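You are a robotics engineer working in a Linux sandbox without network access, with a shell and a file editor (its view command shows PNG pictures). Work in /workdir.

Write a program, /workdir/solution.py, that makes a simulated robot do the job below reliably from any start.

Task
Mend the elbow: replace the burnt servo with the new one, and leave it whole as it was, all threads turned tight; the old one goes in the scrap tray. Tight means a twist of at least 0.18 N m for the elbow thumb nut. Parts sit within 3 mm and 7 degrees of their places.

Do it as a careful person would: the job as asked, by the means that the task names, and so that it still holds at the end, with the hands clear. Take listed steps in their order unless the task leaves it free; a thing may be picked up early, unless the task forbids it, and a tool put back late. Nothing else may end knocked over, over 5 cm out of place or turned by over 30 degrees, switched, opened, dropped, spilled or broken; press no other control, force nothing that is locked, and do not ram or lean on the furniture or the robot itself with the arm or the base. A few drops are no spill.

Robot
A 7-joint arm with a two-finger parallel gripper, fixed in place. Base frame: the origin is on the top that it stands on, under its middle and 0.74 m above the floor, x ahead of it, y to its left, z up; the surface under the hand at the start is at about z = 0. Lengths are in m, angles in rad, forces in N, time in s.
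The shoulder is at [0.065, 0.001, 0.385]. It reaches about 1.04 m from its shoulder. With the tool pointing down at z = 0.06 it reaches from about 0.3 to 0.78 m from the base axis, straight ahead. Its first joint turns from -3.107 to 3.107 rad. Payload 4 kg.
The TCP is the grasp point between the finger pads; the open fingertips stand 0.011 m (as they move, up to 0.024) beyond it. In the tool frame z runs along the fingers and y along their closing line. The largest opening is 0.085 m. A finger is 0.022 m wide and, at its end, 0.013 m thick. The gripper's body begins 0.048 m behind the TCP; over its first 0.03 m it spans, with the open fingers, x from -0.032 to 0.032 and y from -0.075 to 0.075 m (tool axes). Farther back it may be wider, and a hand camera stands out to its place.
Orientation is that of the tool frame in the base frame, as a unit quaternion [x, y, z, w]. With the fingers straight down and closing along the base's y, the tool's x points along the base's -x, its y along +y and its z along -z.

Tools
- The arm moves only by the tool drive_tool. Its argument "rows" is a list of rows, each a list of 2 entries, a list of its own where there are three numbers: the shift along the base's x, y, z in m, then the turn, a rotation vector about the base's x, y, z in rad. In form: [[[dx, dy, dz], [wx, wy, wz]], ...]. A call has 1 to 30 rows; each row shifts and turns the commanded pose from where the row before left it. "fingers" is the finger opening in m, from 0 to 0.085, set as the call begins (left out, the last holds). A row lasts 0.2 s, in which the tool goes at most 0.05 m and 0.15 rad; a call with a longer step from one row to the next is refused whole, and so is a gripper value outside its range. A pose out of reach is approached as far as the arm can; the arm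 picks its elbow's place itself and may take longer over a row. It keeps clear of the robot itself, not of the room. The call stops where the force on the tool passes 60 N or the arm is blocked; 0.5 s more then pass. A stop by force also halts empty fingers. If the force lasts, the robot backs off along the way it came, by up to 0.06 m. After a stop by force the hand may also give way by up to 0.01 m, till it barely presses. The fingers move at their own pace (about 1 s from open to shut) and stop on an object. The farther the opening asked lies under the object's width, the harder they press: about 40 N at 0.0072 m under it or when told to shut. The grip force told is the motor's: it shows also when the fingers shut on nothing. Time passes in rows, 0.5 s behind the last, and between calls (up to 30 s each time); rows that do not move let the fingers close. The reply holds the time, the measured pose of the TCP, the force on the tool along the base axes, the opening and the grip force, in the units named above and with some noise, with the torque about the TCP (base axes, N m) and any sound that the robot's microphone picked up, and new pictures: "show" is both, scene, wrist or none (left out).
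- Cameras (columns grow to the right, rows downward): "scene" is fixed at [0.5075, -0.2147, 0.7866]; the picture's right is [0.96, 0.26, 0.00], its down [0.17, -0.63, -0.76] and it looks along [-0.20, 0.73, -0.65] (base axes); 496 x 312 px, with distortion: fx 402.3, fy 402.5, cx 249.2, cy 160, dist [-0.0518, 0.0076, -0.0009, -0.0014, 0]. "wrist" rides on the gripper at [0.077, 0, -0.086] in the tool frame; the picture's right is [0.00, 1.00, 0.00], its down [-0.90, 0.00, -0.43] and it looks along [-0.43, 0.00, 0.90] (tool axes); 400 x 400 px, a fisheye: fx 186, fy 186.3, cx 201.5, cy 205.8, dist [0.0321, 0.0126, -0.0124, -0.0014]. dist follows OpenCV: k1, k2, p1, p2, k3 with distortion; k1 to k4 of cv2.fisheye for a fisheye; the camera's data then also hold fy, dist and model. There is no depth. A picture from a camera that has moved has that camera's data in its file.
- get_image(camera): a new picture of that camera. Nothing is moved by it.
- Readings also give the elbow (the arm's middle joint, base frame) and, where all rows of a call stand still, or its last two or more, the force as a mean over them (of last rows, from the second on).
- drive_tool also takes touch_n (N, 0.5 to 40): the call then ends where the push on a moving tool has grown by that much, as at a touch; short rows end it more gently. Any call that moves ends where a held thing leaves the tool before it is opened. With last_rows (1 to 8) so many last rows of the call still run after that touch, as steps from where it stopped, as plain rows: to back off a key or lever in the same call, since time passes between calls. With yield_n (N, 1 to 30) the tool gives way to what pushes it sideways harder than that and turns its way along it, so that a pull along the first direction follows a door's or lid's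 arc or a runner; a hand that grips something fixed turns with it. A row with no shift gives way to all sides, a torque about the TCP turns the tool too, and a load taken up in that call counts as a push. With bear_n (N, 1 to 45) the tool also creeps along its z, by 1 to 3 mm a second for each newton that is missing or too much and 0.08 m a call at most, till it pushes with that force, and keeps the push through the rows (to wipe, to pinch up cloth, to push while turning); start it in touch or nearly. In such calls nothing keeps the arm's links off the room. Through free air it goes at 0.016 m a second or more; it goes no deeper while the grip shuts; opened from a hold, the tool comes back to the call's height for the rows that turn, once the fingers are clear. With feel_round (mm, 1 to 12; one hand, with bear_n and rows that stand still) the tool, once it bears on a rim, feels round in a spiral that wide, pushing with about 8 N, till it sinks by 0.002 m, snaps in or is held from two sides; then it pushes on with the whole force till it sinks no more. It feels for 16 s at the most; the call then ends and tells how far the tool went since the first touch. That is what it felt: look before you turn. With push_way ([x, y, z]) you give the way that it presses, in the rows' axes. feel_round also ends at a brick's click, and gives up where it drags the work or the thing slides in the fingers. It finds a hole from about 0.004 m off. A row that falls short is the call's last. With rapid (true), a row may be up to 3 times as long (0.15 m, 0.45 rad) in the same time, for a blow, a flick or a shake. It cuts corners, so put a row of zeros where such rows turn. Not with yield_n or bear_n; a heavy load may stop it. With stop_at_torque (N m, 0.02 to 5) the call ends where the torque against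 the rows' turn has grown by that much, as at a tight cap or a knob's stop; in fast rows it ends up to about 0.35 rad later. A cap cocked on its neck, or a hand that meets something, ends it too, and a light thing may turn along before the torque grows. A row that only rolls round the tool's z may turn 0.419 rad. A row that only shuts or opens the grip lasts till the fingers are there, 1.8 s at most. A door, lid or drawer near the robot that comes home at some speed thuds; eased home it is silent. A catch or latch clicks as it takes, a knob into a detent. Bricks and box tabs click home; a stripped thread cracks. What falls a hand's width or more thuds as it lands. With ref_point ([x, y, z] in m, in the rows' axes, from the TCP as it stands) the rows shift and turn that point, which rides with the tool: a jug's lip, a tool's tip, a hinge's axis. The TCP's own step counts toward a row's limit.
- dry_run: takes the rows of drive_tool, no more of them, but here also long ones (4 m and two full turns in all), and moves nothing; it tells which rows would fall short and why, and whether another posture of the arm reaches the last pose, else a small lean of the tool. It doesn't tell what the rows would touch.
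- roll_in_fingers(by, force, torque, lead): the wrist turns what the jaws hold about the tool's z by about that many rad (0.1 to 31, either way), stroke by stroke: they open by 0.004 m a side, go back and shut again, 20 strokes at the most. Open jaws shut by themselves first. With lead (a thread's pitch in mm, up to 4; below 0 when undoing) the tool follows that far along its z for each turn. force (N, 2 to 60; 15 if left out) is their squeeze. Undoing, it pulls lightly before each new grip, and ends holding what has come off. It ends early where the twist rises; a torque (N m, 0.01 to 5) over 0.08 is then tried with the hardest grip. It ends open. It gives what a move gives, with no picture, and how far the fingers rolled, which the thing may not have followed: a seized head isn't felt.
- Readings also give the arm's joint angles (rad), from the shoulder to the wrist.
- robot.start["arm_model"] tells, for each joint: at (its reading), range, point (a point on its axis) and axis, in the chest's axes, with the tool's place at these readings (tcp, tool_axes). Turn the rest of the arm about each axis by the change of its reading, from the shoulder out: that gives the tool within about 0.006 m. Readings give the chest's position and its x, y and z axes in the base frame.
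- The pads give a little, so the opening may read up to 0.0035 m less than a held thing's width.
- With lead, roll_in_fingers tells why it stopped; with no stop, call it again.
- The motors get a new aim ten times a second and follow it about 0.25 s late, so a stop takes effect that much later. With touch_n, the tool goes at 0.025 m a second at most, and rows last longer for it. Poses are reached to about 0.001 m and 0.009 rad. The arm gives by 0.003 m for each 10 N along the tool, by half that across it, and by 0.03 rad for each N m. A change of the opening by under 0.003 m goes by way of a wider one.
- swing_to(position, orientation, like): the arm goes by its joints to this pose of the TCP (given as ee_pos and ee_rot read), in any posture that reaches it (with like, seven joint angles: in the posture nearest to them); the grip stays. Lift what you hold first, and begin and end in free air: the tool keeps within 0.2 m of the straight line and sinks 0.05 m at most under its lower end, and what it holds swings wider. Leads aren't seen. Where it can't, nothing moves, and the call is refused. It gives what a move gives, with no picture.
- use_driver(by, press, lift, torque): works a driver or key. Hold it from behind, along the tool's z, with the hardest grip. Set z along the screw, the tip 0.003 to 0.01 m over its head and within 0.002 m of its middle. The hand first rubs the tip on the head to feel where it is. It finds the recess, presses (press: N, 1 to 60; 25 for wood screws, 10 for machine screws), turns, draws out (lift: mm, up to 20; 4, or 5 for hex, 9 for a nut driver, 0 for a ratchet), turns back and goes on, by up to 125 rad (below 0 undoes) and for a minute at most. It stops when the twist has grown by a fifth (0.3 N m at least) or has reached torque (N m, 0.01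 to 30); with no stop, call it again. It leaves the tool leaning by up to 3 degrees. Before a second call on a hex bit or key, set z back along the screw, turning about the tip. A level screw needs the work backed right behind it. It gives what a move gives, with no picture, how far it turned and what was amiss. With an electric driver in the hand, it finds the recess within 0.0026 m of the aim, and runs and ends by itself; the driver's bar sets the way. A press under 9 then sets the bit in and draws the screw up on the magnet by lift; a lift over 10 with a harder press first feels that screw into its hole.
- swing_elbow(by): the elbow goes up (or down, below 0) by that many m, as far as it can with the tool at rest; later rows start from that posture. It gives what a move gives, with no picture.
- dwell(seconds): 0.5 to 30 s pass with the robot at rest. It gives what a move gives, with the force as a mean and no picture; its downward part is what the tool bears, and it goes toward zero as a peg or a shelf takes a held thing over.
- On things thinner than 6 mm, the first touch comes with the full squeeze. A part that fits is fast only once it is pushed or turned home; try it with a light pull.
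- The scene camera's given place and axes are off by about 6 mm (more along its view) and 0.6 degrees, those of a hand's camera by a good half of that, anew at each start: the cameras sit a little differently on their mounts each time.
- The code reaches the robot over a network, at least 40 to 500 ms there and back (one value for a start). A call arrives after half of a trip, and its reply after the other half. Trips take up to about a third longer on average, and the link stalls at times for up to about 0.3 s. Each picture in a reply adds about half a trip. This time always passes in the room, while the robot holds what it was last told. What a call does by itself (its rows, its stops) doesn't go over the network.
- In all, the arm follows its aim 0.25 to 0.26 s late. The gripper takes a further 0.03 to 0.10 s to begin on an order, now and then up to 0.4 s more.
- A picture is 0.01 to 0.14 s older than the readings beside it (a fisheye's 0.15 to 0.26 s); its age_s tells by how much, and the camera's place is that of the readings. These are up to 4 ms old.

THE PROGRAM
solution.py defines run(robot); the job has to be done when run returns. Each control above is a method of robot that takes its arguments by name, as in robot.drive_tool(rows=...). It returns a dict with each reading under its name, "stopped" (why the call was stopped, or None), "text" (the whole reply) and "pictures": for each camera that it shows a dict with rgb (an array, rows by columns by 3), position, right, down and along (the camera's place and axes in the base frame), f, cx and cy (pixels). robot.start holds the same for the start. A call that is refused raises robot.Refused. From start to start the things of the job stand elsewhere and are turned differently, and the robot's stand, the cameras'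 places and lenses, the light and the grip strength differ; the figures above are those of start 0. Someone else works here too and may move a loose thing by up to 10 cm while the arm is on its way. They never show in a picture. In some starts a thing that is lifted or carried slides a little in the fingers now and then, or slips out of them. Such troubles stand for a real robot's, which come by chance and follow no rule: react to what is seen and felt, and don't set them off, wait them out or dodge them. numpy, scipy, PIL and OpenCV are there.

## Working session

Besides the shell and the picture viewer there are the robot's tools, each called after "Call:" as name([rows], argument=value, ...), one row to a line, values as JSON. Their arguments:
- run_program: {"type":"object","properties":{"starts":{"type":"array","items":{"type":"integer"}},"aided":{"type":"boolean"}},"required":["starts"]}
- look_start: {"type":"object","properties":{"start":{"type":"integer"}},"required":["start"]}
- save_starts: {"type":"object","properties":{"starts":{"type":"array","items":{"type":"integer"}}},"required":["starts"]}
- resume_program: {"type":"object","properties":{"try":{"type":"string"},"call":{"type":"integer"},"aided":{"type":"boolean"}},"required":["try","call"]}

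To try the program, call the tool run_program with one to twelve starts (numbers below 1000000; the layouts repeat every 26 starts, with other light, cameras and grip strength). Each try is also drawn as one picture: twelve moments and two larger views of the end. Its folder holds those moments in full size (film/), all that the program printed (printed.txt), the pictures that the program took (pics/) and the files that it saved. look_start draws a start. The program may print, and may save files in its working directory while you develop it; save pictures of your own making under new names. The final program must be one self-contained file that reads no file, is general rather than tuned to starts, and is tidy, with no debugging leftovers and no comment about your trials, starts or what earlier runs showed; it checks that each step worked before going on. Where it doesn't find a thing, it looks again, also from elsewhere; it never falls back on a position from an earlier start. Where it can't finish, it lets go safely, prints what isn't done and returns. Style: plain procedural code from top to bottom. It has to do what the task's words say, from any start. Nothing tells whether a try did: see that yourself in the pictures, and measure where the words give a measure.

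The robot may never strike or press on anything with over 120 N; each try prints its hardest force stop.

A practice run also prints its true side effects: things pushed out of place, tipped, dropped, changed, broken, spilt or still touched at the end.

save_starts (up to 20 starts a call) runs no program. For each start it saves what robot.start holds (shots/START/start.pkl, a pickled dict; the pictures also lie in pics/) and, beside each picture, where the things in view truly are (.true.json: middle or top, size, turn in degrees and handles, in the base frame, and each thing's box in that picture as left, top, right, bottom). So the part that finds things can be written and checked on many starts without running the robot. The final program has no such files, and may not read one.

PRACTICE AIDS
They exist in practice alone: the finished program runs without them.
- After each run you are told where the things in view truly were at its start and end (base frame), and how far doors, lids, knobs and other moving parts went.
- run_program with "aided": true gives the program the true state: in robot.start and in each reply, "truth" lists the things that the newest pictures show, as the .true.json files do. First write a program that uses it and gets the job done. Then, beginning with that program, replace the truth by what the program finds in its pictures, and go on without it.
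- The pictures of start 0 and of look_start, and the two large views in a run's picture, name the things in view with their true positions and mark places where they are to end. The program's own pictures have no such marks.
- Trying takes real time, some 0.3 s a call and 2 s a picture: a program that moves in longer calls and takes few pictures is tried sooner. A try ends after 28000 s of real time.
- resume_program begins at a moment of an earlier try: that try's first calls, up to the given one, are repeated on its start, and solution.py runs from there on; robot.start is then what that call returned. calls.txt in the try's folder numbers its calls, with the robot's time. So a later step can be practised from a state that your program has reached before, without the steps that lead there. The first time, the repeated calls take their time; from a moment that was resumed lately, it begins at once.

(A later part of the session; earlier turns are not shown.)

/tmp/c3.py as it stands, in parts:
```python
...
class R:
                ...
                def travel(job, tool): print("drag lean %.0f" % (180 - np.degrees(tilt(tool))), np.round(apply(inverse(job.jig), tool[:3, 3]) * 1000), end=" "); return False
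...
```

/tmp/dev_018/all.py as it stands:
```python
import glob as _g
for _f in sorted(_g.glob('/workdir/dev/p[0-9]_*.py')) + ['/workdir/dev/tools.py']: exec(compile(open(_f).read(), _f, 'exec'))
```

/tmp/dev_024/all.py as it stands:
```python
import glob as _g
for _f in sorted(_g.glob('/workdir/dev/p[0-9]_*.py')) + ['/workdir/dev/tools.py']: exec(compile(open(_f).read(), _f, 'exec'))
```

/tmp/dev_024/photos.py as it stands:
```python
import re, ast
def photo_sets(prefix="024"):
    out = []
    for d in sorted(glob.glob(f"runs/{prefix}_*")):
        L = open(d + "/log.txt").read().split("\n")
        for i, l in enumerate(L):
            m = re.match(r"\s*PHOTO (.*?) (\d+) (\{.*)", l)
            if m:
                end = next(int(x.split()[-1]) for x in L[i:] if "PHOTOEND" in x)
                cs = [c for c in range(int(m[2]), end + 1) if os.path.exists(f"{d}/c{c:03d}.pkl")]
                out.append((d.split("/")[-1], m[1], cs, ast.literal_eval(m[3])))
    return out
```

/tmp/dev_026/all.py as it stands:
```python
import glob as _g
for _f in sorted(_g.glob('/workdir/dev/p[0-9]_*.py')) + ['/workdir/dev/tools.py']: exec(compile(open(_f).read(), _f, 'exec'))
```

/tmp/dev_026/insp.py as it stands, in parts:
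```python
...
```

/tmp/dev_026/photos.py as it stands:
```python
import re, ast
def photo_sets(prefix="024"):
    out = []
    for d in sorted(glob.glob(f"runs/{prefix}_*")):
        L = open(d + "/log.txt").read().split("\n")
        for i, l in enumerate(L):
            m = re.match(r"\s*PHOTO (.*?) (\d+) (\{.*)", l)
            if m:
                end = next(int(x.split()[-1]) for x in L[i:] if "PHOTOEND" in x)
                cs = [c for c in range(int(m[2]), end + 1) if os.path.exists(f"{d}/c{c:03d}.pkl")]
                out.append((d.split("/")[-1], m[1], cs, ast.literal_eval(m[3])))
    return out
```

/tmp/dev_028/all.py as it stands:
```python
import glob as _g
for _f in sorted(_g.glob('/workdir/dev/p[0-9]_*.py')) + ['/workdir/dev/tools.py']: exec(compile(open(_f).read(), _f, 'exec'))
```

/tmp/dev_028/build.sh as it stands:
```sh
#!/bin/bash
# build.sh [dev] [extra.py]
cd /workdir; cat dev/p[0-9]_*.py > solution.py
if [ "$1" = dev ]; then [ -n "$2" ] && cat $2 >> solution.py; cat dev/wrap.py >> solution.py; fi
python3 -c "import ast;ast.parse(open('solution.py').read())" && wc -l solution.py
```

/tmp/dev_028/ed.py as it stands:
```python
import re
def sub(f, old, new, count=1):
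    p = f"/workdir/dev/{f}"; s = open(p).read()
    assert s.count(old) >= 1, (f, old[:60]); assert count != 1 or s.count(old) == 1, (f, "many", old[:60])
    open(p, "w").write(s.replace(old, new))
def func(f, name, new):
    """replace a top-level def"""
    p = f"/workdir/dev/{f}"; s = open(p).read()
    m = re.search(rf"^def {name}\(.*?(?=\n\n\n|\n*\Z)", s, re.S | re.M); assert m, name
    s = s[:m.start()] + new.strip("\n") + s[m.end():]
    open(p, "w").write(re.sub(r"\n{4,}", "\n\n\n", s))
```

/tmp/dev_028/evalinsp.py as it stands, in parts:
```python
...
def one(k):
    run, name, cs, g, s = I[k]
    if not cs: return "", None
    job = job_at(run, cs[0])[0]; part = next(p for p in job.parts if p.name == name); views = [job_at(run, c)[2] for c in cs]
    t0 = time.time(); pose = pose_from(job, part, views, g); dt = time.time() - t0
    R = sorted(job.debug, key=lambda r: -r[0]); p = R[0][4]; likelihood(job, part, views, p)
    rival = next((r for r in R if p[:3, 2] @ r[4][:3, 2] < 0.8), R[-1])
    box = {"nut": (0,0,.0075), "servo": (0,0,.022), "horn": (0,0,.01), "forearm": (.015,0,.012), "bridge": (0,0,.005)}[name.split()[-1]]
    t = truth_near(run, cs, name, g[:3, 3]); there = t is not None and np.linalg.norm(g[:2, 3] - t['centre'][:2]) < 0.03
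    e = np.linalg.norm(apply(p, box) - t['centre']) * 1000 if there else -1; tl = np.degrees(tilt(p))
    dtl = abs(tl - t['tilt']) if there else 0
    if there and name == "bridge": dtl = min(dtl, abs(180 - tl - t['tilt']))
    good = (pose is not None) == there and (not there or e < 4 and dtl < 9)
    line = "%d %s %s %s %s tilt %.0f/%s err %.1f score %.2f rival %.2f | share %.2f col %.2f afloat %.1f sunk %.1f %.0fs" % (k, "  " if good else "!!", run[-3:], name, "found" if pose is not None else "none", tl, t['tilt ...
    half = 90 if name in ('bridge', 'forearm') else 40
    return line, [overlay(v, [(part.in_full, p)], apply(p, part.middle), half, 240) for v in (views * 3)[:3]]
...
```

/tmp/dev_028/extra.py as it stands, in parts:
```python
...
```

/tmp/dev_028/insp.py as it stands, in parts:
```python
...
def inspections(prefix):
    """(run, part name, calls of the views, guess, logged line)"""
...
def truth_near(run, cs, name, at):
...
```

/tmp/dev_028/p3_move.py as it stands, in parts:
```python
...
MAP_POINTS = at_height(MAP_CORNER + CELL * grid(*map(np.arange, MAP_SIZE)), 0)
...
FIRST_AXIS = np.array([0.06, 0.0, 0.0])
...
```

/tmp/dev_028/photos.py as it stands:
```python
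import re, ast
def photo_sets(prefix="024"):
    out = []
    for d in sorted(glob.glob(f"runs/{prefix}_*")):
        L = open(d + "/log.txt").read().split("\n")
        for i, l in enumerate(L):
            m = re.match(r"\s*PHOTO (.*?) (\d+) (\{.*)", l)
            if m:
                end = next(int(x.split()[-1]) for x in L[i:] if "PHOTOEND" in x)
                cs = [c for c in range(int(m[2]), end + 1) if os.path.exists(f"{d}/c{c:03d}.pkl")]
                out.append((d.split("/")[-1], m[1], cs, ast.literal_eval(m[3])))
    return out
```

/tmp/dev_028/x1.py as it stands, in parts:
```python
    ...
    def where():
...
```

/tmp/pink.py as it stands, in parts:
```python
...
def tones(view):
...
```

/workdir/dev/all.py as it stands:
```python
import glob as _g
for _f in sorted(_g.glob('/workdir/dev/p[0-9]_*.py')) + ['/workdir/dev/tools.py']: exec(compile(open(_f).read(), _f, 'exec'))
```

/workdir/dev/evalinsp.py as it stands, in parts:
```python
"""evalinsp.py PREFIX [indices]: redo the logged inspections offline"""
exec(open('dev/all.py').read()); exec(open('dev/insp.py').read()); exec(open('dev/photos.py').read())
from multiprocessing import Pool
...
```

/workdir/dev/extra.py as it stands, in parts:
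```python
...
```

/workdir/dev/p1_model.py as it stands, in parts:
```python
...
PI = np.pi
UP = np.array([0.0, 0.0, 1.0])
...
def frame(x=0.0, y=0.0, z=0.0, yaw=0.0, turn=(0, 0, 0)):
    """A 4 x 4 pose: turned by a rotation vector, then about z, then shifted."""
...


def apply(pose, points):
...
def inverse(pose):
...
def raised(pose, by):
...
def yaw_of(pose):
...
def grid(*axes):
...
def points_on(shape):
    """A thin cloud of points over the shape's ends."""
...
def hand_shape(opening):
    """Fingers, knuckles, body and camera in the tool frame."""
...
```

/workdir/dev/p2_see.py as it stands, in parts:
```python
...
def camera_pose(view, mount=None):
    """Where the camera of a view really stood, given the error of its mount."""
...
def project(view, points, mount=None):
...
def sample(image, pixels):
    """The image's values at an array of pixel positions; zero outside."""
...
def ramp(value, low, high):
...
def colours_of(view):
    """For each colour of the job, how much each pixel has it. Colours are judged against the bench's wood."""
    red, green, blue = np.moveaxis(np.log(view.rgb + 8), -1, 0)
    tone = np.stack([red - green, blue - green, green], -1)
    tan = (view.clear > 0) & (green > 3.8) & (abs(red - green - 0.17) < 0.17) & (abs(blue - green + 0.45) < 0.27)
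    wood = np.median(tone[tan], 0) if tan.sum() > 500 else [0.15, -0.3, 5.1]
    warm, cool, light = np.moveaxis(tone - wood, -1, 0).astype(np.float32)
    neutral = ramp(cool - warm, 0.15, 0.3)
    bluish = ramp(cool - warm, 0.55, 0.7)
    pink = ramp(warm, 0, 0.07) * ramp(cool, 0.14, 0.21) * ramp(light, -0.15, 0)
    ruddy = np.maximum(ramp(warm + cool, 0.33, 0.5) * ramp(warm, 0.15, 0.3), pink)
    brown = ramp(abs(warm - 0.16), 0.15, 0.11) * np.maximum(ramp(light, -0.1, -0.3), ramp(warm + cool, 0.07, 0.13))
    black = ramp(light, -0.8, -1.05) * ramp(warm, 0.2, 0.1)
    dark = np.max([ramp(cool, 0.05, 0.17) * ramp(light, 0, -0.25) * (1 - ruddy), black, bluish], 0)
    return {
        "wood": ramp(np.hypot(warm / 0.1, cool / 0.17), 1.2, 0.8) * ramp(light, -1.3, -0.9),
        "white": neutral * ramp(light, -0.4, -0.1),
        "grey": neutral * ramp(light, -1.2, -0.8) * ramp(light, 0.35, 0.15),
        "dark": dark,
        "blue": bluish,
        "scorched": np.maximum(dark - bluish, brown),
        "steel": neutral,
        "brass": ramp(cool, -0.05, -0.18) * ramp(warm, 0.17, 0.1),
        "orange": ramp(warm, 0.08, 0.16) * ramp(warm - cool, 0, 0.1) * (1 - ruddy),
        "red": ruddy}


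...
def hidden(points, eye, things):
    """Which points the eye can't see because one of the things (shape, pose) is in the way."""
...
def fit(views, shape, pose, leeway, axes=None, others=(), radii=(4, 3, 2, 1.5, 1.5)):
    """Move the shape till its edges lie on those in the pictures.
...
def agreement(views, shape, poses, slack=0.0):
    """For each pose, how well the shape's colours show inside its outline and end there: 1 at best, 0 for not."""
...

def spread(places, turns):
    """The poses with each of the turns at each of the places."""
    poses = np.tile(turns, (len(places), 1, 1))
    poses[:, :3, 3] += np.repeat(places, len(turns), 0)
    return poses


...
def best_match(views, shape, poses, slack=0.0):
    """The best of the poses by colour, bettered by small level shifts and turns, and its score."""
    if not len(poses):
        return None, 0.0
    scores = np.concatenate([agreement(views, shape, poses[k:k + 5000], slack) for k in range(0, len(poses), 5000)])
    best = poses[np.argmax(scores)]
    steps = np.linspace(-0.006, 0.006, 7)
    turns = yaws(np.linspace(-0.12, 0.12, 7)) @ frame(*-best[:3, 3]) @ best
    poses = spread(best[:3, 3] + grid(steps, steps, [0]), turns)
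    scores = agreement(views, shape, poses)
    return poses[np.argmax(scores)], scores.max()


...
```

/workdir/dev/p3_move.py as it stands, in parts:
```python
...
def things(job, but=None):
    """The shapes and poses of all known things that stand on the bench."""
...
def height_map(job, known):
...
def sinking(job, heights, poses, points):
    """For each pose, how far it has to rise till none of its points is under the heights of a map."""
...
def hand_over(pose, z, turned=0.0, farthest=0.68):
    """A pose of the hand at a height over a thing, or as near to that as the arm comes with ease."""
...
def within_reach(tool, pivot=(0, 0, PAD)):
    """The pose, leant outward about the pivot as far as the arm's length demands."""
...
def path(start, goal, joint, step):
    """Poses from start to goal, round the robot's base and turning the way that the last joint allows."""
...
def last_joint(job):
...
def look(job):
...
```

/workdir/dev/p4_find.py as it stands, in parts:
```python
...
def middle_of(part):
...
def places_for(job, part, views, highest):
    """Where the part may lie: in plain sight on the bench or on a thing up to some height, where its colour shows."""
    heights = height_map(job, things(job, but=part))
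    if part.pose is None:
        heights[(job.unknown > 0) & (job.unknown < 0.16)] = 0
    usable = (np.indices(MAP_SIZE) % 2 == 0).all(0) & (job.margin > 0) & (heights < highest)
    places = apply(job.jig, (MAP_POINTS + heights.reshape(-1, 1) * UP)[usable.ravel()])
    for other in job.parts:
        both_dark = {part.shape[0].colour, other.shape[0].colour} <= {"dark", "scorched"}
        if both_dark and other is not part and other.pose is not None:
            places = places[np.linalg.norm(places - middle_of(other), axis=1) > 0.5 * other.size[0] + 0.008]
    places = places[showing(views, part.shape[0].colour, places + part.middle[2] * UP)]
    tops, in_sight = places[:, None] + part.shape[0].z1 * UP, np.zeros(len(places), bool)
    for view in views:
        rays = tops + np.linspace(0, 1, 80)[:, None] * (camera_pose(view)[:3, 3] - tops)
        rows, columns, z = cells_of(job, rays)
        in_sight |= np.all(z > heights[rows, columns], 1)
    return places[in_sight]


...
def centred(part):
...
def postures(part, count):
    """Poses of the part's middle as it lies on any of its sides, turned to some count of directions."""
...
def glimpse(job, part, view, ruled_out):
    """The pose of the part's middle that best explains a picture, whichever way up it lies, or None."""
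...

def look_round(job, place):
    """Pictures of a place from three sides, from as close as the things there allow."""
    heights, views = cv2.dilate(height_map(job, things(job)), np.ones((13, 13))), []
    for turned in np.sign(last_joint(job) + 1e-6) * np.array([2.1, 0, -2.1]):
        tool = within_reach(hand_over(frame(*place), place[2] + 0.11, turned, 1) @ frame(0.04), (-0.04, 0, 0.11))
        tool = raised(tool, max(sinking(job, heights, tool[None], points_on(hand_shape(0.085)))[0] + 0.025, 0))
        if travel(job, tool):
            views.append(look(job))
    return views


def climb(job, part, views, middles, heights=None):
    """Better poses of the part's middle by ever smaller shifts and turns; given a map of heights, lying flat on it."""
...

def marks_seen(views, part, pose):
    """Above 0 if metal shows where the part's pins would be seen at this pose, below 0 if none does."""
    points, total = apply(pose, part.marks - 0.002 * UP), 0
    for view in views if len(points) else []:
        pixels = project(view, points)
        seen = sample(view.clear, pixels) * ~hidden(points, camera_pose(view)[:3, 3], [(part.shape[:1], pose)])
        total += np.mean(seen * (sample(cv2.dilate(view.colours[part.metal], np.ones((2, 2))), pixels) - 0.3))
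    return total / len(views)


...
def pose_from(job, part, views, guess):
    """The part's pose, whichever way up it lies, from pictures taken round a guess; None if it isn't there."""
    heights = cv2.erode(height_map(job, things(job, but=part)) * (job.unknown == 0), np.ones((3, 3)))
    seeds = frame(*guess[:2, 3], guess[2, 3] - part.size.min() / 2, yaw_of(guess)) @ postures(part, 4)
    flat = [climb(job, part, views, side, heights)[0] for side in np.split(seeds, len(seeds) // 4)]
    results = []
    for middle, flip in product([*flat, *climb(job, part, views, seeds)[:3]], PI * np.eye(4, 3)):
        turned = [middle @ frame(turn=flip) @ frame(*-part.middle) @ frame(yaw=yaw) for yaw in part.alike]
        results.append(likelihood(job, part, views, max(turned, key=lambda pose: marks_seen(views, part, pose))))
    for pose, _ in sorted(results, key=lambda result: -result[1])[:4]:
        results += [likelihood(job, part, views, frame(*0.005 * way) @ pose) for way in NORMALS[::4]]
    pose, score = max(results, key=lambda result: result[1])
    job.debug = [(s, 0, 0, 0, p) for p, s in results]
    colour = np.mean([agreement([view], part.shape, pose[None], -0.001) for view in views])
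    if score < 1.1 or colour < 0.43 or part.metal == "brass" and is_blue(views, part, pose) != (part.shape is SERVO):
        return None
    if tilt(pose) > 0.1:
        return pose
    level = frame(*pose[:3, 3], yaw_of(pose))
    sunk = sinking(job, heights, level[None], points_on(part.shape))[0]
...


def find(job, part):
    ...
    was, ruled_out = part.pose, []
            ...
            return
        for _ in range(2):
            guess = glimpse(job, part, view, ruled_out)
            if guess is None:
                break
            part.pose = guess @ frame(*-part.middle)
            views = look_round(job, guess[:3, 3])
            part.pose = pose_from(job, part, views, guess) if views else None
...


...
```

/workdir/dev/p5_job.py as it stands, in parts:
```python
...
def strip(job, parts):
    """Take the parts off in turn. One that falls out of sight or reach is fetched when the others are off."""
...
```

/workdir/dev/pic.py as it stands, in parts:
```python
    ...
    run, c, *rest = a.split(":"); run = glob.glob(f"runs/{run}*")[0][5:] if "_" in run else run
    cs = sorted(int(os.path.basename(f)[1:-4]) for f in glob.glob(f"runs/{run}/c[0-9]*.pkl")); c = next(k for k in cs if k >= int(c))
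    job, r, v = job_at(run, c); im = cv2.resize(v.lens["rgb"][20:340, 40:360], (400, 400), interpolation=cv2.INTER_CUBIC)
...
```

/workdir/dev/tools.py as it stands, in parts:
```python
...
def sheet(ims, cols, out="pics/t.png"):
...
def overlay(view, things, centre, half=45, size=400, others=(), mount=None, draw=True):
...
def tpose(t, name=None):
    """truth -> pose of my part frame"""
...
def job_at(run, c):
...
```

View /workdir/pics/t.png

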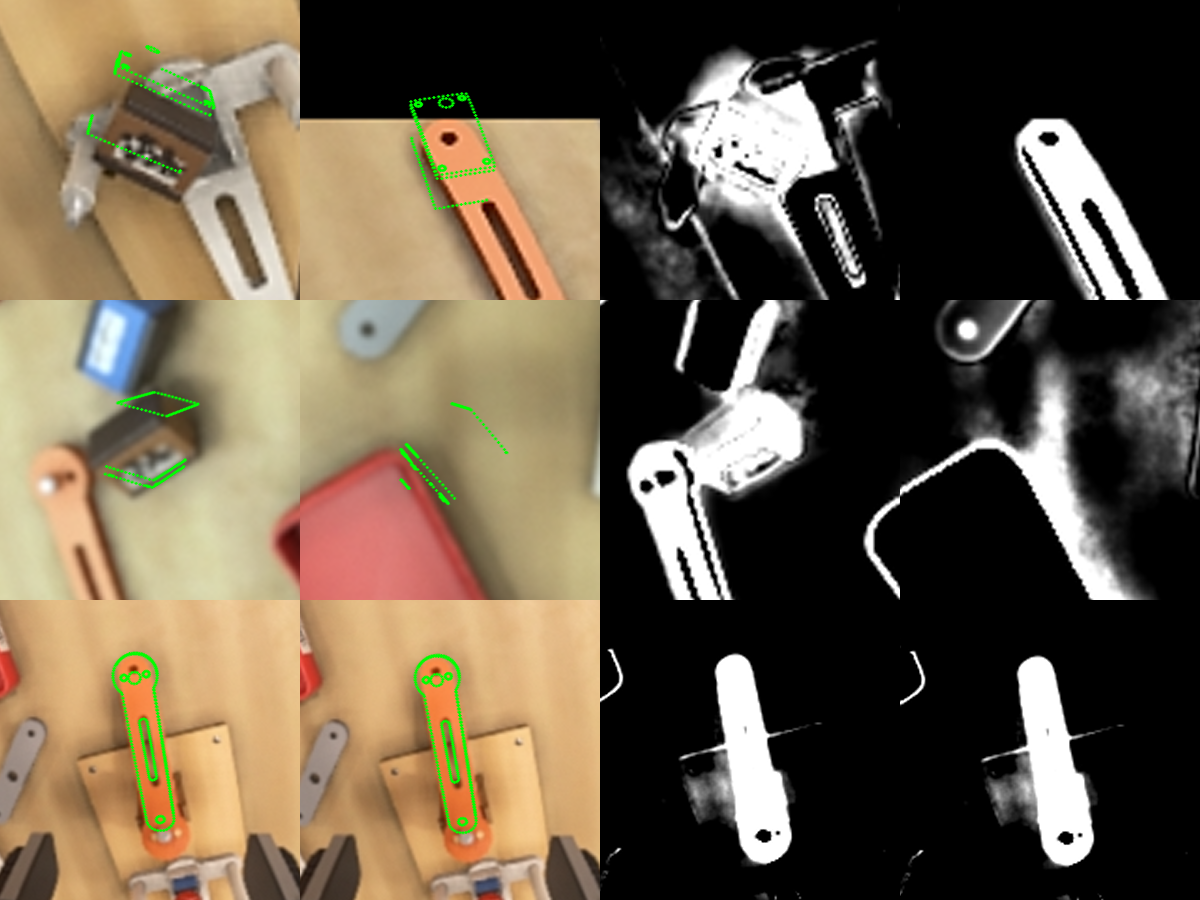

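```bash
cd /workdir && cat > /tmp/brown.py <<'EOF'
exec(open('dev/all.py').read())
exec(open('/tmp/pink.py').read().split("rows = []")[0].split("\n", 1)[1])
S = {"band": [], "wood": [], "forearm": []}
rng = np.random.default_rng(0)
for d in sorted(glob.glob("runs/02[368]_*")):
    run = d[5:]; last = None; seen = set(); n = 0
    for l in open(d + "/log.txt"):
        s = l.strip()
        if s.startswith("#") and "'show'" in s: last = int(s.split()[0][1:])
        if s.startswith(("< confirm burnt servo True", "< confirm forearm True", "< pose_from burnt servo (")) and last not in seen and n < 14:
            seen.add(last); n += 1
            job, r, v = job_at(run, last); T = tones(v); name = "forearm" if "forearm" in s else "burnt servo"; part = next(p for p in job.parts if p.name == name)
            t = [t for t in r.get("truth", []) if name in t["name"]]
            if not t or t[0]["tilt"] > 4 or part.pose is None or np.linalg.norm(middle_of(part) - t[0]["centre"]) > 0.012: continue
            pose = fit([v], part.shape, tpose(t[0]), [0.003, 0.003, 0, 0, 0, 0.08], others=things(job, but=part))[0]; eye = camera_pose(v)[:3, 3]
            if name == "forearm": P = apply(pose, grid(np.arange(-0.03, 0.08, 0.005), [-0.008, 0.008], [0.012]))
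            else:
                P = np.vstack([grid([-0.019, 0.019], [-0.0125, 0.0125], np.arange(0.008, 0.028, 0.002)), grid(np.arange(-0.018, 0.019, 0.004), [-0.0125, 0.0125], [0.009, 0.011]), grid([-0.0227, 0.0227], [-0.008, -0.004, 0, 0.004, 0.008], np.arange(0.009, 0.028, 0.003))])
                P = apply(pose, P); P = P[~hidden(P, eye, things(job, but=part) + [(part.shape, pose)])]
                e = apply(inverse(pose), eye); L = apply(inverse(pose), P); nrm = np.where(abs(L[:, :1]) > 0.022, [1, 0, 0], [0, 1, 0]) * np.sign(L)
                P = P[np.sum((e - L) * nrm, 1) / np.linalg.norm(e) > 0.25]
            if len(P):
                px = project(v, P); S["forearm" if name == "forearm" else "band"].append(sample(T, px)[sample(v.clear, px) > 0.99])
            # bare bench or board
            h = cv2.dilate(height_map(job, things(job)), np.ones((3, 3))); ok = ((h < 0.001) & (job.margin > 0.03)).ravel(); P = apply(job.jig, MAP_POINTS[ok][rng.integers(0, ok.sum(), 1500)])
            P = P[np.linalg.norm(P[:, :2] - eye[:2], axis=1) < 0.2]; P = P[~hidden(P, eye, things(job))]
            if len(P): px = project(v, P); S["wood"].append(sample(T, px)[sample(v.clear, px) > 0.99])
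S = {k: np.vstack(v) for k, v in S.items()}; pickle.dump(S, open("/tmp/brown.pkl", "wb"))
ims = []
for a, b in ((0, 2), (1, 2), (0, 1)):
    im = np.zeros((400, 400, 3))
    for c, k in enumerate(("band", "wood", "forearm")):
        rg = [(-0.3, 0.7), (-0.5, 0.5), (-2, 0.5)]
        H = np.histogram2d(S[k][:, b], S[k][:, a], 100, [rg[b], rg[a]])[0][::-1]
        im[..., c] = cv2.resize(np.clip(np.log1p(H / len(S[k]) * 20000) * 55, 0, 255), (400, 400), interpolation=cv2.INTER_NEAREST)
    im[::40, ::4] = im[::4, ::40] = 110; ims.append(im)
sheet(ims, 3); print({k: len(v) for k, v in S.items()}); print(np.percentile(S["band"], [5, 25, 50, 75, 95], axis=0).round(2))
EOF
OMP_NUM_THREADS=1 python3 /tmp/brown.py
```

```text
{'band': 1375, 'wood': 46327, 'forearm': 6820}
[[-0.01 -0.17 -1.96]
 [ 0.07 -0.05 -1.6 ]
 [ 0.15  0.04 -1.09]
 [ 0.62  0.11 -0.8 ]
 [ 0.87  0.17 -0.62]]
```

View /workdir/pics/t.png

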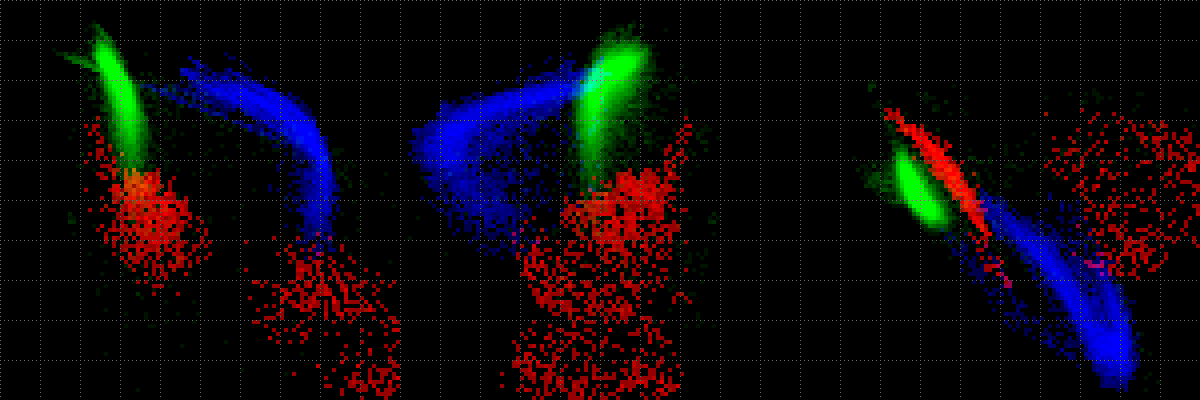

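```bash
cd /workdir && cat > /tmp/e4.py <<'EOF'
exec(open('/workdir/dev/ed.py').read())
sub("p2_see.py", '''    brown = ramp(abs(warm - 0.16), 0.15, 0.11) * np.maximum(ramp(light, -0.1, -0.3), ramp(warm + cool, 0.07, 0.13))
''', '''    brown = ramp(abs(warm - 0.14), 0.22, 0.17) * ramp(light, -0.12, -0.3) * ramp(warm + cool, 0.06, 0.12)
''')
EOF
python3 /tmp/e4.py; cat > /tmp/v5.py <<'EOF'
exec(open('dev/all.py').read()); exec(open('dev/insp.py').read()); exec(open('dev/photos.py').read())
I = [(run, cs, t) for run, name, cs, t in photo_sets() if name == "burnt servo"]
for run, c in (("028_start165", 220), ("028_start166", 296), ("028_start168", 385), ("028_start174", 384), ("026_start107", 150)):
    for r_, name, cs, g, s in inspections(run):
        if name == "burnt servo" and cs and cs[-1] >= c - 1:
            c0 = max(k for k in [int(os.path.basename(f)[1:-4]) for f in glob.glob(f"runs/{run}/c[0-9]*.pkl")] if k < cs[0])
            I.append((run, [c0] + cs, truth_near(run, [c0], name, g[:3, 3]))); break
ims = []
for run, cs, t in I:
    job, r, v = job_at(run, cs[0]); part = job.parts[-2]; c0 = np.array(t["centre"])
    g = glimpse(job, part, v, [])
    print(run, cs, t["tilt"], "glimpse err", g is not None and np.round((g[:3, 3] - c0) * 1000))
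    ims.append(overlay(v, [], c0, 45, 160))
    v.lens = {**v.lens, "rgb": np.repeat((v.colours["scorched"] * 255).astype(np.uint8)[..., None], 3, 2)}; ims.append(overlay(v, [], c0, 45, 160))
sheet(ims, 8)
EOF
OMP_NUM_THREADS=1 python3 /tmp/v5.py
```

```text
024_start151 [361, 366, 368, 371] 90 glimpse err [ 0.  5. 10.]
024_start153 [380, 384, 386, 389] 90 glimpse err [ 2.  6. 10.]
024_start155 [394, 399, 401, 404] 90 glimpse err [ 4.  3. 10.]
028_start165 [210, 214, 217, 220] 90 glimpse err [ 3. -4. 11.]Traceback (most recent call last):
  File "/tmp/v5.py", line 10, in <module>
    job, r, v = job_at(run, cs[0]); part = job.parts[-2]; c0 = np.array(t["centre"])
                                                                        ~^^^^^^^^^^
TypeError: 'NoneType' object is not subscriptable
```

View /workdir/pics/t.png

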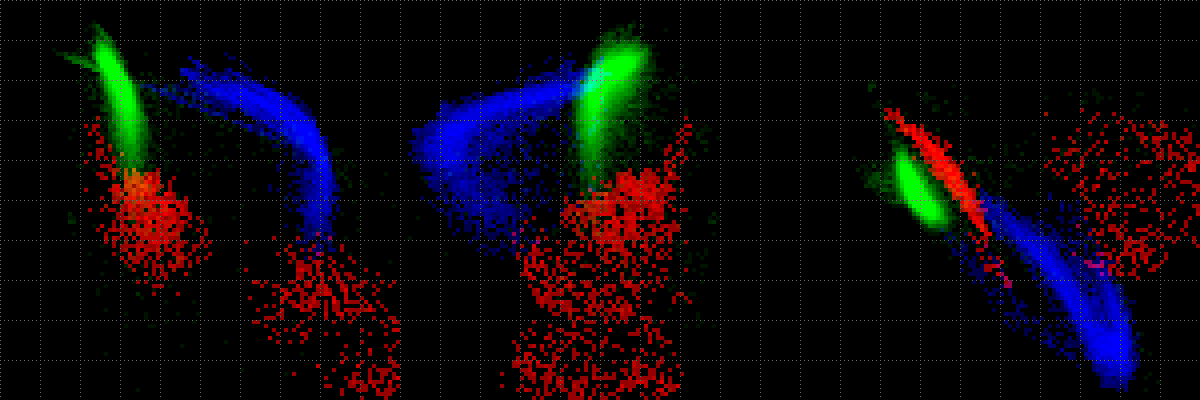

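```bash
cd /workdir && sed -i 's/^for run, cs, t in I:/for run, cs, t in [i for i in I if i[2]]:/' /tmp/v5.py && OMP_NUM_THREADS=1 python3 /tmp/v5.py
```

```text
024_start151 [361, 366, 368, 371] 90 glimpse err [ 0.  5. 10.]
024_start153 [380, 384, 386, 389] 90 glimpse err [ 2.  6. 10.]
024_start155 [394, 399, 401, 404] 90 glimpse err [ 4.  3. 10.]
028_start165 [210, 214, 217, 220] 90 glimpse err [ 3. -4. 11.]
028_start168 [375, 379, 382, 385] 94 glimpse err [11. -3.  0.]
028_start174 [372, 376, 379, 384] 132 glimpse err [-0. 14.  5.]
026_start107 [139, 143, 146, 151] 100 glimpse err [101. 211.   8.]
```

View /workdir/pics/t.png

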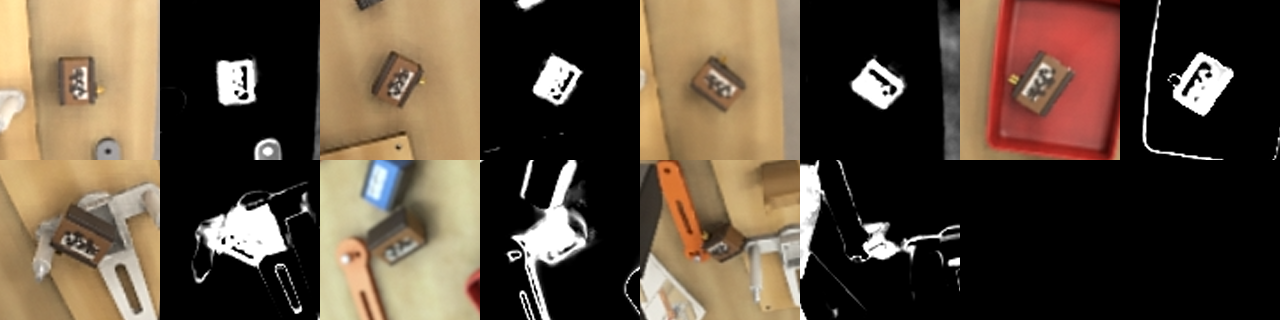

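```bash
cd /workdir && cat > /tmp/e5.py <<'EOF'
exec(open('/workdir/dev/ed.py').read())
func("p4_find.py", "glimpse", '''
def glimpse(job, part, view, ruled_out, within):
    """The pose of the part's middle that best explains a picture, whichever way up it lies, or None."""
    places = places_for(job, part, [view], 0.098)
    if part.pose is not None:
        places = places[np.linalg.norm(places[:, :2] - middle_of(part)[:2], axis=1) < within]
    for place in ruled_out:
        places = places[np.linalg.norm(places[:, :2] - place[:2], axis=1) > 0.025]
    pose, score = best_match([view], centred(part), spread(places, postures(part, 6 if part.size.max() < 0.06 else 18)))
    return pose if score > 0.45 else None
''')
sub("p4_find.py", '''        for _ in range(2):
            guess = glimpse(job, part, view, ruled_out)
            if guess is None:
                break
''', '''        for within in (0.15, 2):
            guess = glimpse(job, part, view, ruled_out, within)
            if guess is None:
                continue
''')
sub("p4_find.py", '''    places = apply(job.jig, (MAP_POINTS + heights.reshape(-1, 1) * UP)[usable.ravel()])
''', '''    places = apply(job.jig, (MAP_POINTS + heights.reshape(-1, 1) * UP)[usable.ravel()])
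    places = places[np.linalg.norm(places - FIRST_AXIS, axis=1) > 0.2]
''')
EOF
python3 /tmp/e5.py; sed -i 's/glimpse(job, part, v, \[\])/glimpse(job, part, v, [], 0.15)/' /tmp/v5.py; cat > /tmp/list.py <<'EOF'
exec(open('dev/all.py').read()); exec(open('dev/insp.py').read())
for k, (run, name, cs, g, s) in enumerate(inspections("028")):
    t = truth_near(run, cs, name, g[:3, 3]) if cs else None
    if t is not None and np.linalg.norm(g[:2, 3] - t['centre'][:2]) < 0.045 and " None" in s[:40] or run[-3:] == "178" and name == "forearm" and " None" not in s[:40]: print(k, run[-3:], name, cs, np.round((g[:3, 3] - t['centre']) * 1000))
EOF
python3 /tmp/list.py
```

```text
73 168 burnt servo [402, 404, 407] [23.  4. 10.]
75 168 burnt servo [422, 424, 427] [-24.  -1. -14.]
76 168 burnt servo [430, 432, 435] [ 14. -17.  10.]
82 168 burnt servo [489, 491, 494] [-6. 21. 58.]
86 168 burnt servo [539, 541, 544] [ -8. -24.   0.]
104 174 burnt servo [387, 389, 392] [ 6. -5.  5.]
105 174 burnt servo [399, 401, 404] [ 2. 42.  5.]
155 178 forearm [632, 634, 637] [-12.   5. -39.]
159 178 forearm [690, 693, 696] [-33.  18. -39.]
160 178 forearm [703, 705, 708] [ 10.   5. -51.]
162 178 forearm [724, 726, 728] [ -9.  27. -51.]
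168 178 forearm [795, 797, 799] [ 28.  10. -13.]
```

```bash
cd /workdir && OMP_NUM_THREADS=1 python3 dev/evalinsp.py 028 73 76 104 155 160 168 | cut -c1-170
```

```text
73 !! 168 burnt servo none tilt 94/94 err 0.8 score 1.72 rival 0.93 | share 0.70 col 0.40 afloat -35.2 sunk 0.0 8s
76    168 burnt servo found tilt 94/94 err 1.2 score 1.74 rival 1.05 | share 0.65 col 0.49 afloat -34.5 sunk 0.0 8s
104 !! 174 burnt servo none tilt 132/132 err 0.8 score 1.02 rival 0.71 | share 0.54 col 0.68 afloat -8.3 sunk 0.0 8s
155 !! 178 forearm none tilt 94/34 err 31.0 score 0.65 rival 0.61 | share 0.24 col 0.21 afloat -8.6 sunk 0.0 7s
160 !! 178 forearm none tilt 91/34 err 31.6 score 0.99 rival 0.93 | share 0.44 col 0.37 afloat 1.9 sunk 0.0 8s
168 !! 178 forearm found tilt 174/- err -1.0 score 1.18 rival 0.92 | share 0.57 col 0.55 afloat -1.0 sunk 1.0 7s
there [0.65, 0.99, 1.02, 1.72, 1.74] not there [1.18] 6
```

View /workdir/pics/t.png

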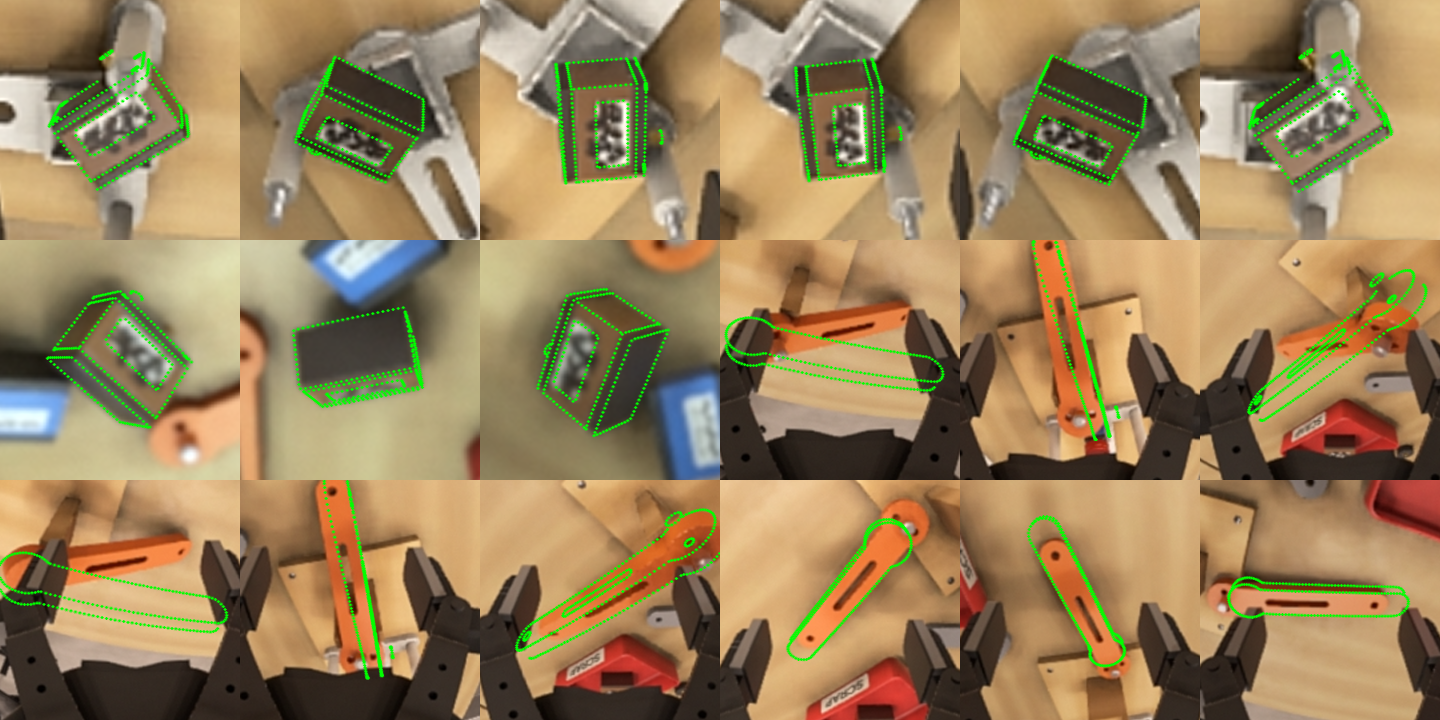

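```bash
cd /workdir && cat > /tmp/e6.py <<'EOF'
exec(open('/workdir/dev/ed.py').read())
func("p4_find.py", "look_round", '''
def look_round(job, part):
    """Pictures of the place where a part is thought to be, from three sides and as close as there is room for."""
    heights, views = cv2.dilate(height_map(job, things(job)), np.ones((13, 13))), []
    place, over = middle_of(part), max(0.11, part.size.max())
    for turned in np.sign(last_joint(job) + 1e-6) * np.array([2.1, 0, -2.1]):
        tool = within_reach(hand_over(frame(*place), place[2] + over, turned, 1) @ frame(0.04), (-0.04, 0, over))
        tool = raised(tool, max(sinking(job, heights, tool[None], points_on(hand_shape(0.085)))[0] + 0.025, 0))
        if travel(job, tool):
            views.append(look(job))
    return views
''')
sub("p4_find.py", "views = look_round(job, guess[:3, 3])", "views = look_round(job, part)")
sub("p4_find.py", '''def marks_seen(''', '''def aslant(part, views, guess):
    """The two likeliest poses of the part's middle near a guess, if it may be propped up on something."""
    steps, slopes = np.linspace(-0.03, 0.03, 7), np.linspace(-0.9, 0.9, 13)
    turns = [frame(yaw=yaw_of(guess), turn=slope * axis) for slope in slopes for axis in np.eye(3)[:2]]
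    poses = spread(guess[:3, 3] + grid(steps, steps, np.arange(-0.01, 0.07, 0.01)), np.array(turns))
    return poses[np.argsort(-scores_of(views, centred(part), poses))[:2]]


def marks_seen(''')
sub("p2_see.py", '''def spread(''', '''def scores_of(views, shape, poses, slack=0.0):
    return np.concatenate([agreement(views, shape, poses[k:k + 5000], slack) for k in range(0, len(poses), 5000)])


def spread(''')
sub("p2_see.py", '''    scores = np.concatenate([agreement(views, shape, poses[k:k + 5000], slack) for k in range(0, len(poses), 5000)])
    best = poses[np.argmax(scores)]
''', '''    best = poses[np.argmax(scores_of(views, shape, poses, slack))]
''')
sub("p4_find.py", '''    results = []
    for middle, flip in product([*flat, *climb(job, part, views, seeds)[:3]], PI * np.eye(4, 3)):
''', '''    free = climb(job, part, views, np.concatenate([seeds, aslant(part, views, guess)]))
    results = []
    for middle, flip in product([*flat, *free[:3]], PI * np.eye(4, 3)):
''')
sub("evalinsp.py", '''    line = "%d''', '''    col = np.mean([agreement([v], part.shape, p[None], -0.001) for v in views]); right = there and e < 4 and dtl < 9
    open("/tmp/stats.txt", "a").write("%s %d %s %d %d %.2f %.2f %.2f %.2f\\n" % (sys.argv[1], k, name.replace(" ", "_"), there, right, R[0][0], col, job.last[0], marks_seen(views, part, p)))
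    line = "%d''')
EOF
python3 /tmp/e6.py; OMP_NUM_THREADS=1 python3 dev/evalinsp.py 028 155 159 160 162 168 | cut -c1-170
```

```text
155    178 forearm found tilt 35/34 err 0.8 score 2.35 rival 1.67 | share 0.86 col 0.80 afloat -2.9 sunk 0.0 8s
159    178 forearm none tilt 88/- err -1.0 score 0.61 rival 0.42 | share 0.20 col 0.14 afloat -8.6 sunk 0.7 8s
160    178 forearm found tilt 35/34 err 0.8 score 1.43 rival 1.17 | share 0.62 col 0.54 afloat -2.7 sunk 0.0 10s
162 !! 178 forearm none tilt 146/35 err 26.8 score 0.49 rival 0.43 | share 0.29 col 0.38 afloat -13.4 sunk 0.0 7s
168 !! 178 forearm found tilt 5/- err -1.0 score 2.40 rival 1.67 | share 0.89 col 0.76 afloat 0.4 sunk 0.0 8s
there [0.49, 1.43, 2.35] not there [0.61, 2.4] 5
```

View /workdir/pics/t.png

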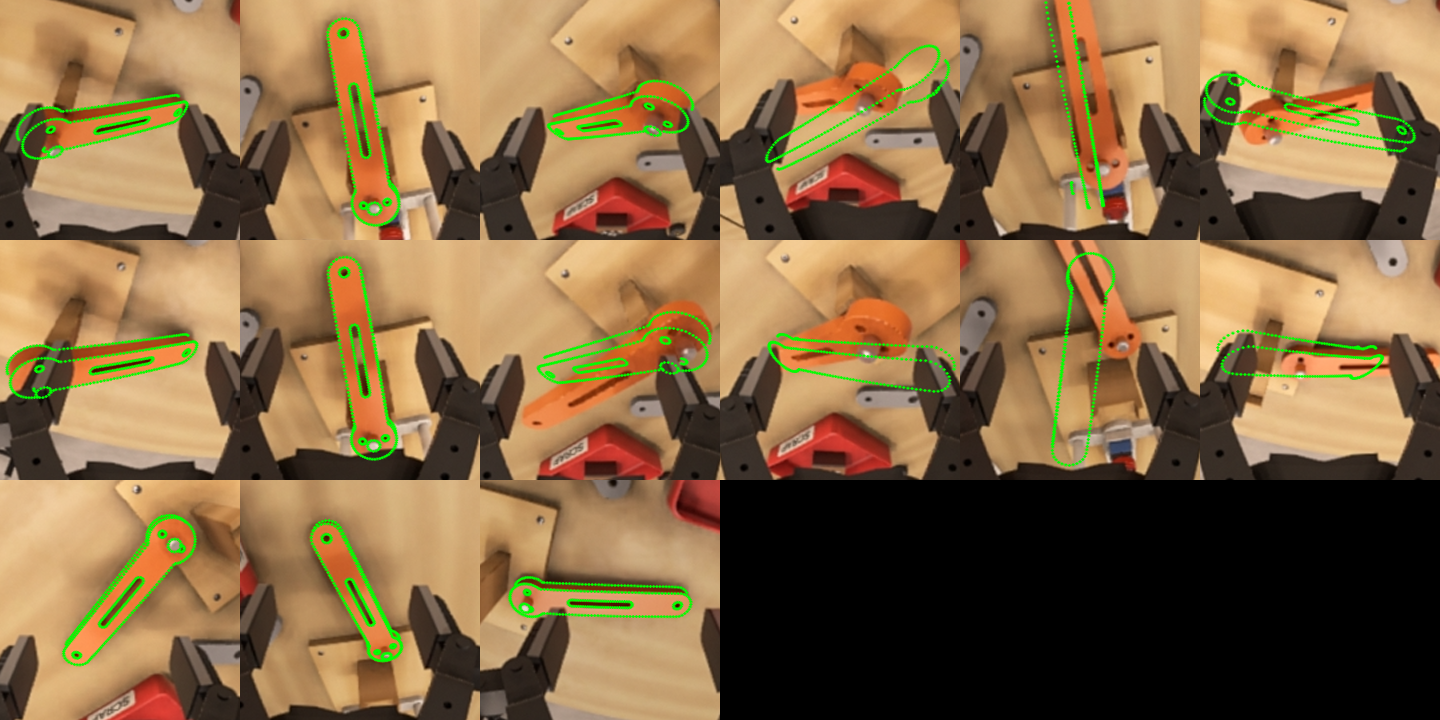

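```bash
cd /workdir && rm -f /tmp/stats.txt; (for r in 024 025 028; do OMP_NUM_THREADS=1 python3 dev/evalinsp.py $r | cut -c1-150; done) > /tmp/ev.out 2>&1; tail -40 /tmp/ev.out
```

```text
Still running in the background as job /tmp/bash_jobs.1000/0fef4e5cce62 (pid 3810).
```

```bash
cd /workdir && cat /tmp/ev.out | cut -c1-140; python3 - <<'EOF'
R = [l.split() for l in open("/tmp/stats.txt")]
right = sorted([r for r in R if r[4] == "1"], key=lambda r: float(r[5]) + float(r[6]))
wrong = sorted([r for r in R if r[4] == "0"], key=lambda r: -float(r[5]) - float(r[6]))
print(len(right), len(wrong))
for r in right[:10]: print("R", *r)
for r in wrong[:22]: print("W", *r)
EOF
```

```text
5 !! 151 front nut found tilt 89/90 err 4.1 score 1.39 rival 1.37 | share 0.65 col 0.78 afloat 1.9 sunk 0.0 4s
there [1.39, 1.62, 1.67, 1.73, 1.73, 1.78, 1.79, 1.83] not there [] 21
14 !! 156 horn found tilt 162/147 err 3.5 score 1.53 rival 1.23 | share 0.72 col 0.96 afloat -126.3 sunk 1.3 9s
15 !! 156 burnt servo none tilt 88/90 err 24.3 score 0.66 rival 0.58 | share 0.37 col 0.27 afloat -1.5 sunk 1.3 13s
27 !! 158 bridge none tilt 89/90 err 0.8 score 1.48 rival 1.39 | share 0.83 col 0.41 afloat 0.2 sunk 0.0 8s
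29 !! 159 front nut found tilt 18/0 err 4.7 score 1.24 rival 1.13 | share 0.85 col 0.68 afloat -21.3 sunk 5.0 8s
32 !! 161 bridge found tilt 18/30 err 0.9 score 1.39 rival 1.01 | share 0.78 col 0.50 afloat -50.5 sunk 0.6 9s
36 !! 162 forearm found tilt 175/- err -1.0 score 1.77 rival 1.56 | share 0.82 col 1.00 afloat 0.4 sunk 0.0 9s
37 !! 162 forearm found tilt 11/- err -1.0 score 2.58 rival 1.80 | share 0.93 col 0.99 afloat 0.5 sunk 0.0 9s
38 !! 162 horn found tilt 3/- err -1.0 score 1.79 rival 1.05 | share 0.82 col 0.88 afloat -0.3 sunk 0.3 9s
39 !! 162 burnt servo found tilt 86/- err -1.0 score 1.72 rival 0.86 | share 0.71 col 0.67 afloat -2.6 sunk 0.1 11s
41 !! 162 burnt servo found tilt 87/- err -1.0 score 1.73 rival 0.92 | share 0.65 col 0.61 afloat -2.8 sunk 0.2 11s
there [0.66, 1.24, 1.36, 1.39, 1.42, 1.48, 1.53, 1.57] not there [1.73, 1.77, 1.77, 1.77, 1.79, 1.93, 2.06, 2.58] 59
5 !! 166 forearm found tilt 38/- err -1.0 score 1.89 rival 1.62 | share 0.89 col 0.92 afloat 0.8 sunk 0.0 11s
6 !! 166 forearm found tilt 142/- err -1.0 score 1.78 rival 1.58 | share 0.95 col 1.00 afloat 0.1 sunk 0.0 9s
7 !! 166 forearm found tilt 1/- err -1.0 score 2.35 rival 0.88 | share 0.91 col 0.84 afloat 0.2 sunk 0.0 14s
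8 !! 166 horn found tilt 1/- err -1.0 score 1.80 rival 1.43 | share 0.90 col 0.88 afloat 0.4 sunk 0.0 11s
9 !! 166 burnt servo found tilt 1/- err -1.0 score 1.86 rival 1.11 | share 0.72 col 0.65 afloat 0.4 sunk 0.0 10s
73 !! 168 burnt servo none tilt 94/94 err 0.8 score 1.72 rival 0.93 | share 0.70 col 0.40 afloat -35.2 sunk 0.0 9s
75 !! 168 burnt servo none tilt 90/94 err 13.7 score 0.81 rival 0.75 | share 0.37 col 0.32 afloat -3.4 sunk 3.2 8s
104 !! 174 burnt servo none tilt 132/132 err 0.9 score 1.03 rival 0.73 | share 0.54 col 0.68 afloat -8.2 sunk 0.0 11s
145 !! 178 front nut found tilt 130/- err -1.0 score 1.13 rival 0.96 | share 0.59 col 0.56 afloat -117.3 sunk 0.0 6s
154 !! 178 front nut found tilt 120/- err -1.0 score 1.32 rival 1.14 | share 0.78 col 0.43 afloat -88.7 sunk 0.0 3s
162 !! 178 forearm none tilt 146/35 err 26.8 score 0.49 rival 0.43 | share 0.29 col 0.38 afloat -13.4 sunk 0.0 8s
168 !! 178 forearm found tilt 5/- err -1.0 score 2.40 rival 1.67 | share 0.89 col 0.76 afloat 0.4 sunk 0.0 10s
there [0.49, 0.81, 1.03, 1.12, 1.33, 1.41, 1.43, 1.44] not there [1.13, 1.32, 1.78, 1.8, 1.86, 1.89, 2.35, 2.4] 178
121 137
R 028 86 burnt_servo 1 1 1.12 0.51 0.68 -0.20
R 028 104 burnt_servo 1 1 1.03 0.69 0.54 -0.10
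R 025 27 bridge 1 1 1.48 0.40 0.83 0.00
R 025 58 bridge 1 1 1.42 0.50 0.75 0.00
R 028 160 forearm 1 1 1.43 0.59 0.62 0.23
R 025 34 back_nut 1 1 1.58 0.47 0.84 0.00
R 028 127 horn 1 1 1.41 0.65 0.66 0.13
R 028 3 burnt_servo 1 1 1.61 0.47 0.68 0.31
R 025 49 front_nut 1 1 1.36 0.73 0.66 0.00
R 028 73 burnt_servo 1 1 1.72 0.39 0.70 0.44
W 025 37 forearm 0 0 2.58 0.99 0.93 0.70
W 028 7 forearm 0 0 2.35 0.84 0.91 0.45
W 028 168 forearm 0 0 2.40 0.76 0.89 0.62
W 028 5 forearm 0 0 1.89 0.90 0.89 0.12
W 028 6 forearm 0 0 1.78 1.00 0.95 -0.10
W 025 36 forearm 0 0 1.77 1.00 0.82 0.00
W 025 48 new_servo 0 0 2.06 0.71 0.71 0.54
W 025 44 burnt_servo 0 0 1.93 0.78 0.70 0.37
W 028 8 horn 0 0 1.80 0.88 0.90 -0.07
W 025 38 horn 0 0 1.79 0.88 0.82 -0.02
W 028 9 burnt_servo 0 0 1.86 0.65 0.72 0.37
W 025 14 horn 1 0 1.53 0.96 0.72 0.00
W 025 46 new_servo 0 0 1.77 0.67 0.67 0.37
W 025 39 burnt_servo 0 0 1.72 0.68 0.71 0.28
W 025 41 burnt_servo 0 0 1.73 0.61 0.65 0.39
W 025 45 new_servo 0 0 1.77 0.57 0.65 0.54
W 024 5 front_nut 1 0 1.39 0.79 0.65 0.00
W 025 29 front_nut 1 0 1.24 0.68 0.85 0.00
W 025 32 bridge 1 0 1.39 0.48 0.78 0.00
W 028 154 front_nut 0 0 1.32 0.43 0.78 0.00
W 028 145 front_nut 0 0 1.13 0.52 0.59 0.00
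W 025 2 back_nut 0 0 1.25 0.28 0.71 0.00
```

```bash
cd /workdir && cat > /tmp/e7.py <<'EOF'
exec(open('/workdir/dev/ed.py').read())
sub("p4_find.py", '''    if score < 1.1 or colour < 0.43 or part.metal''', '''    if score + colour < 1.68 or part.metal''')
EOF
python3 /tmp/e7.py; dev/build.sh dev dev/extra.py
```

```text
1750 solution.py
```

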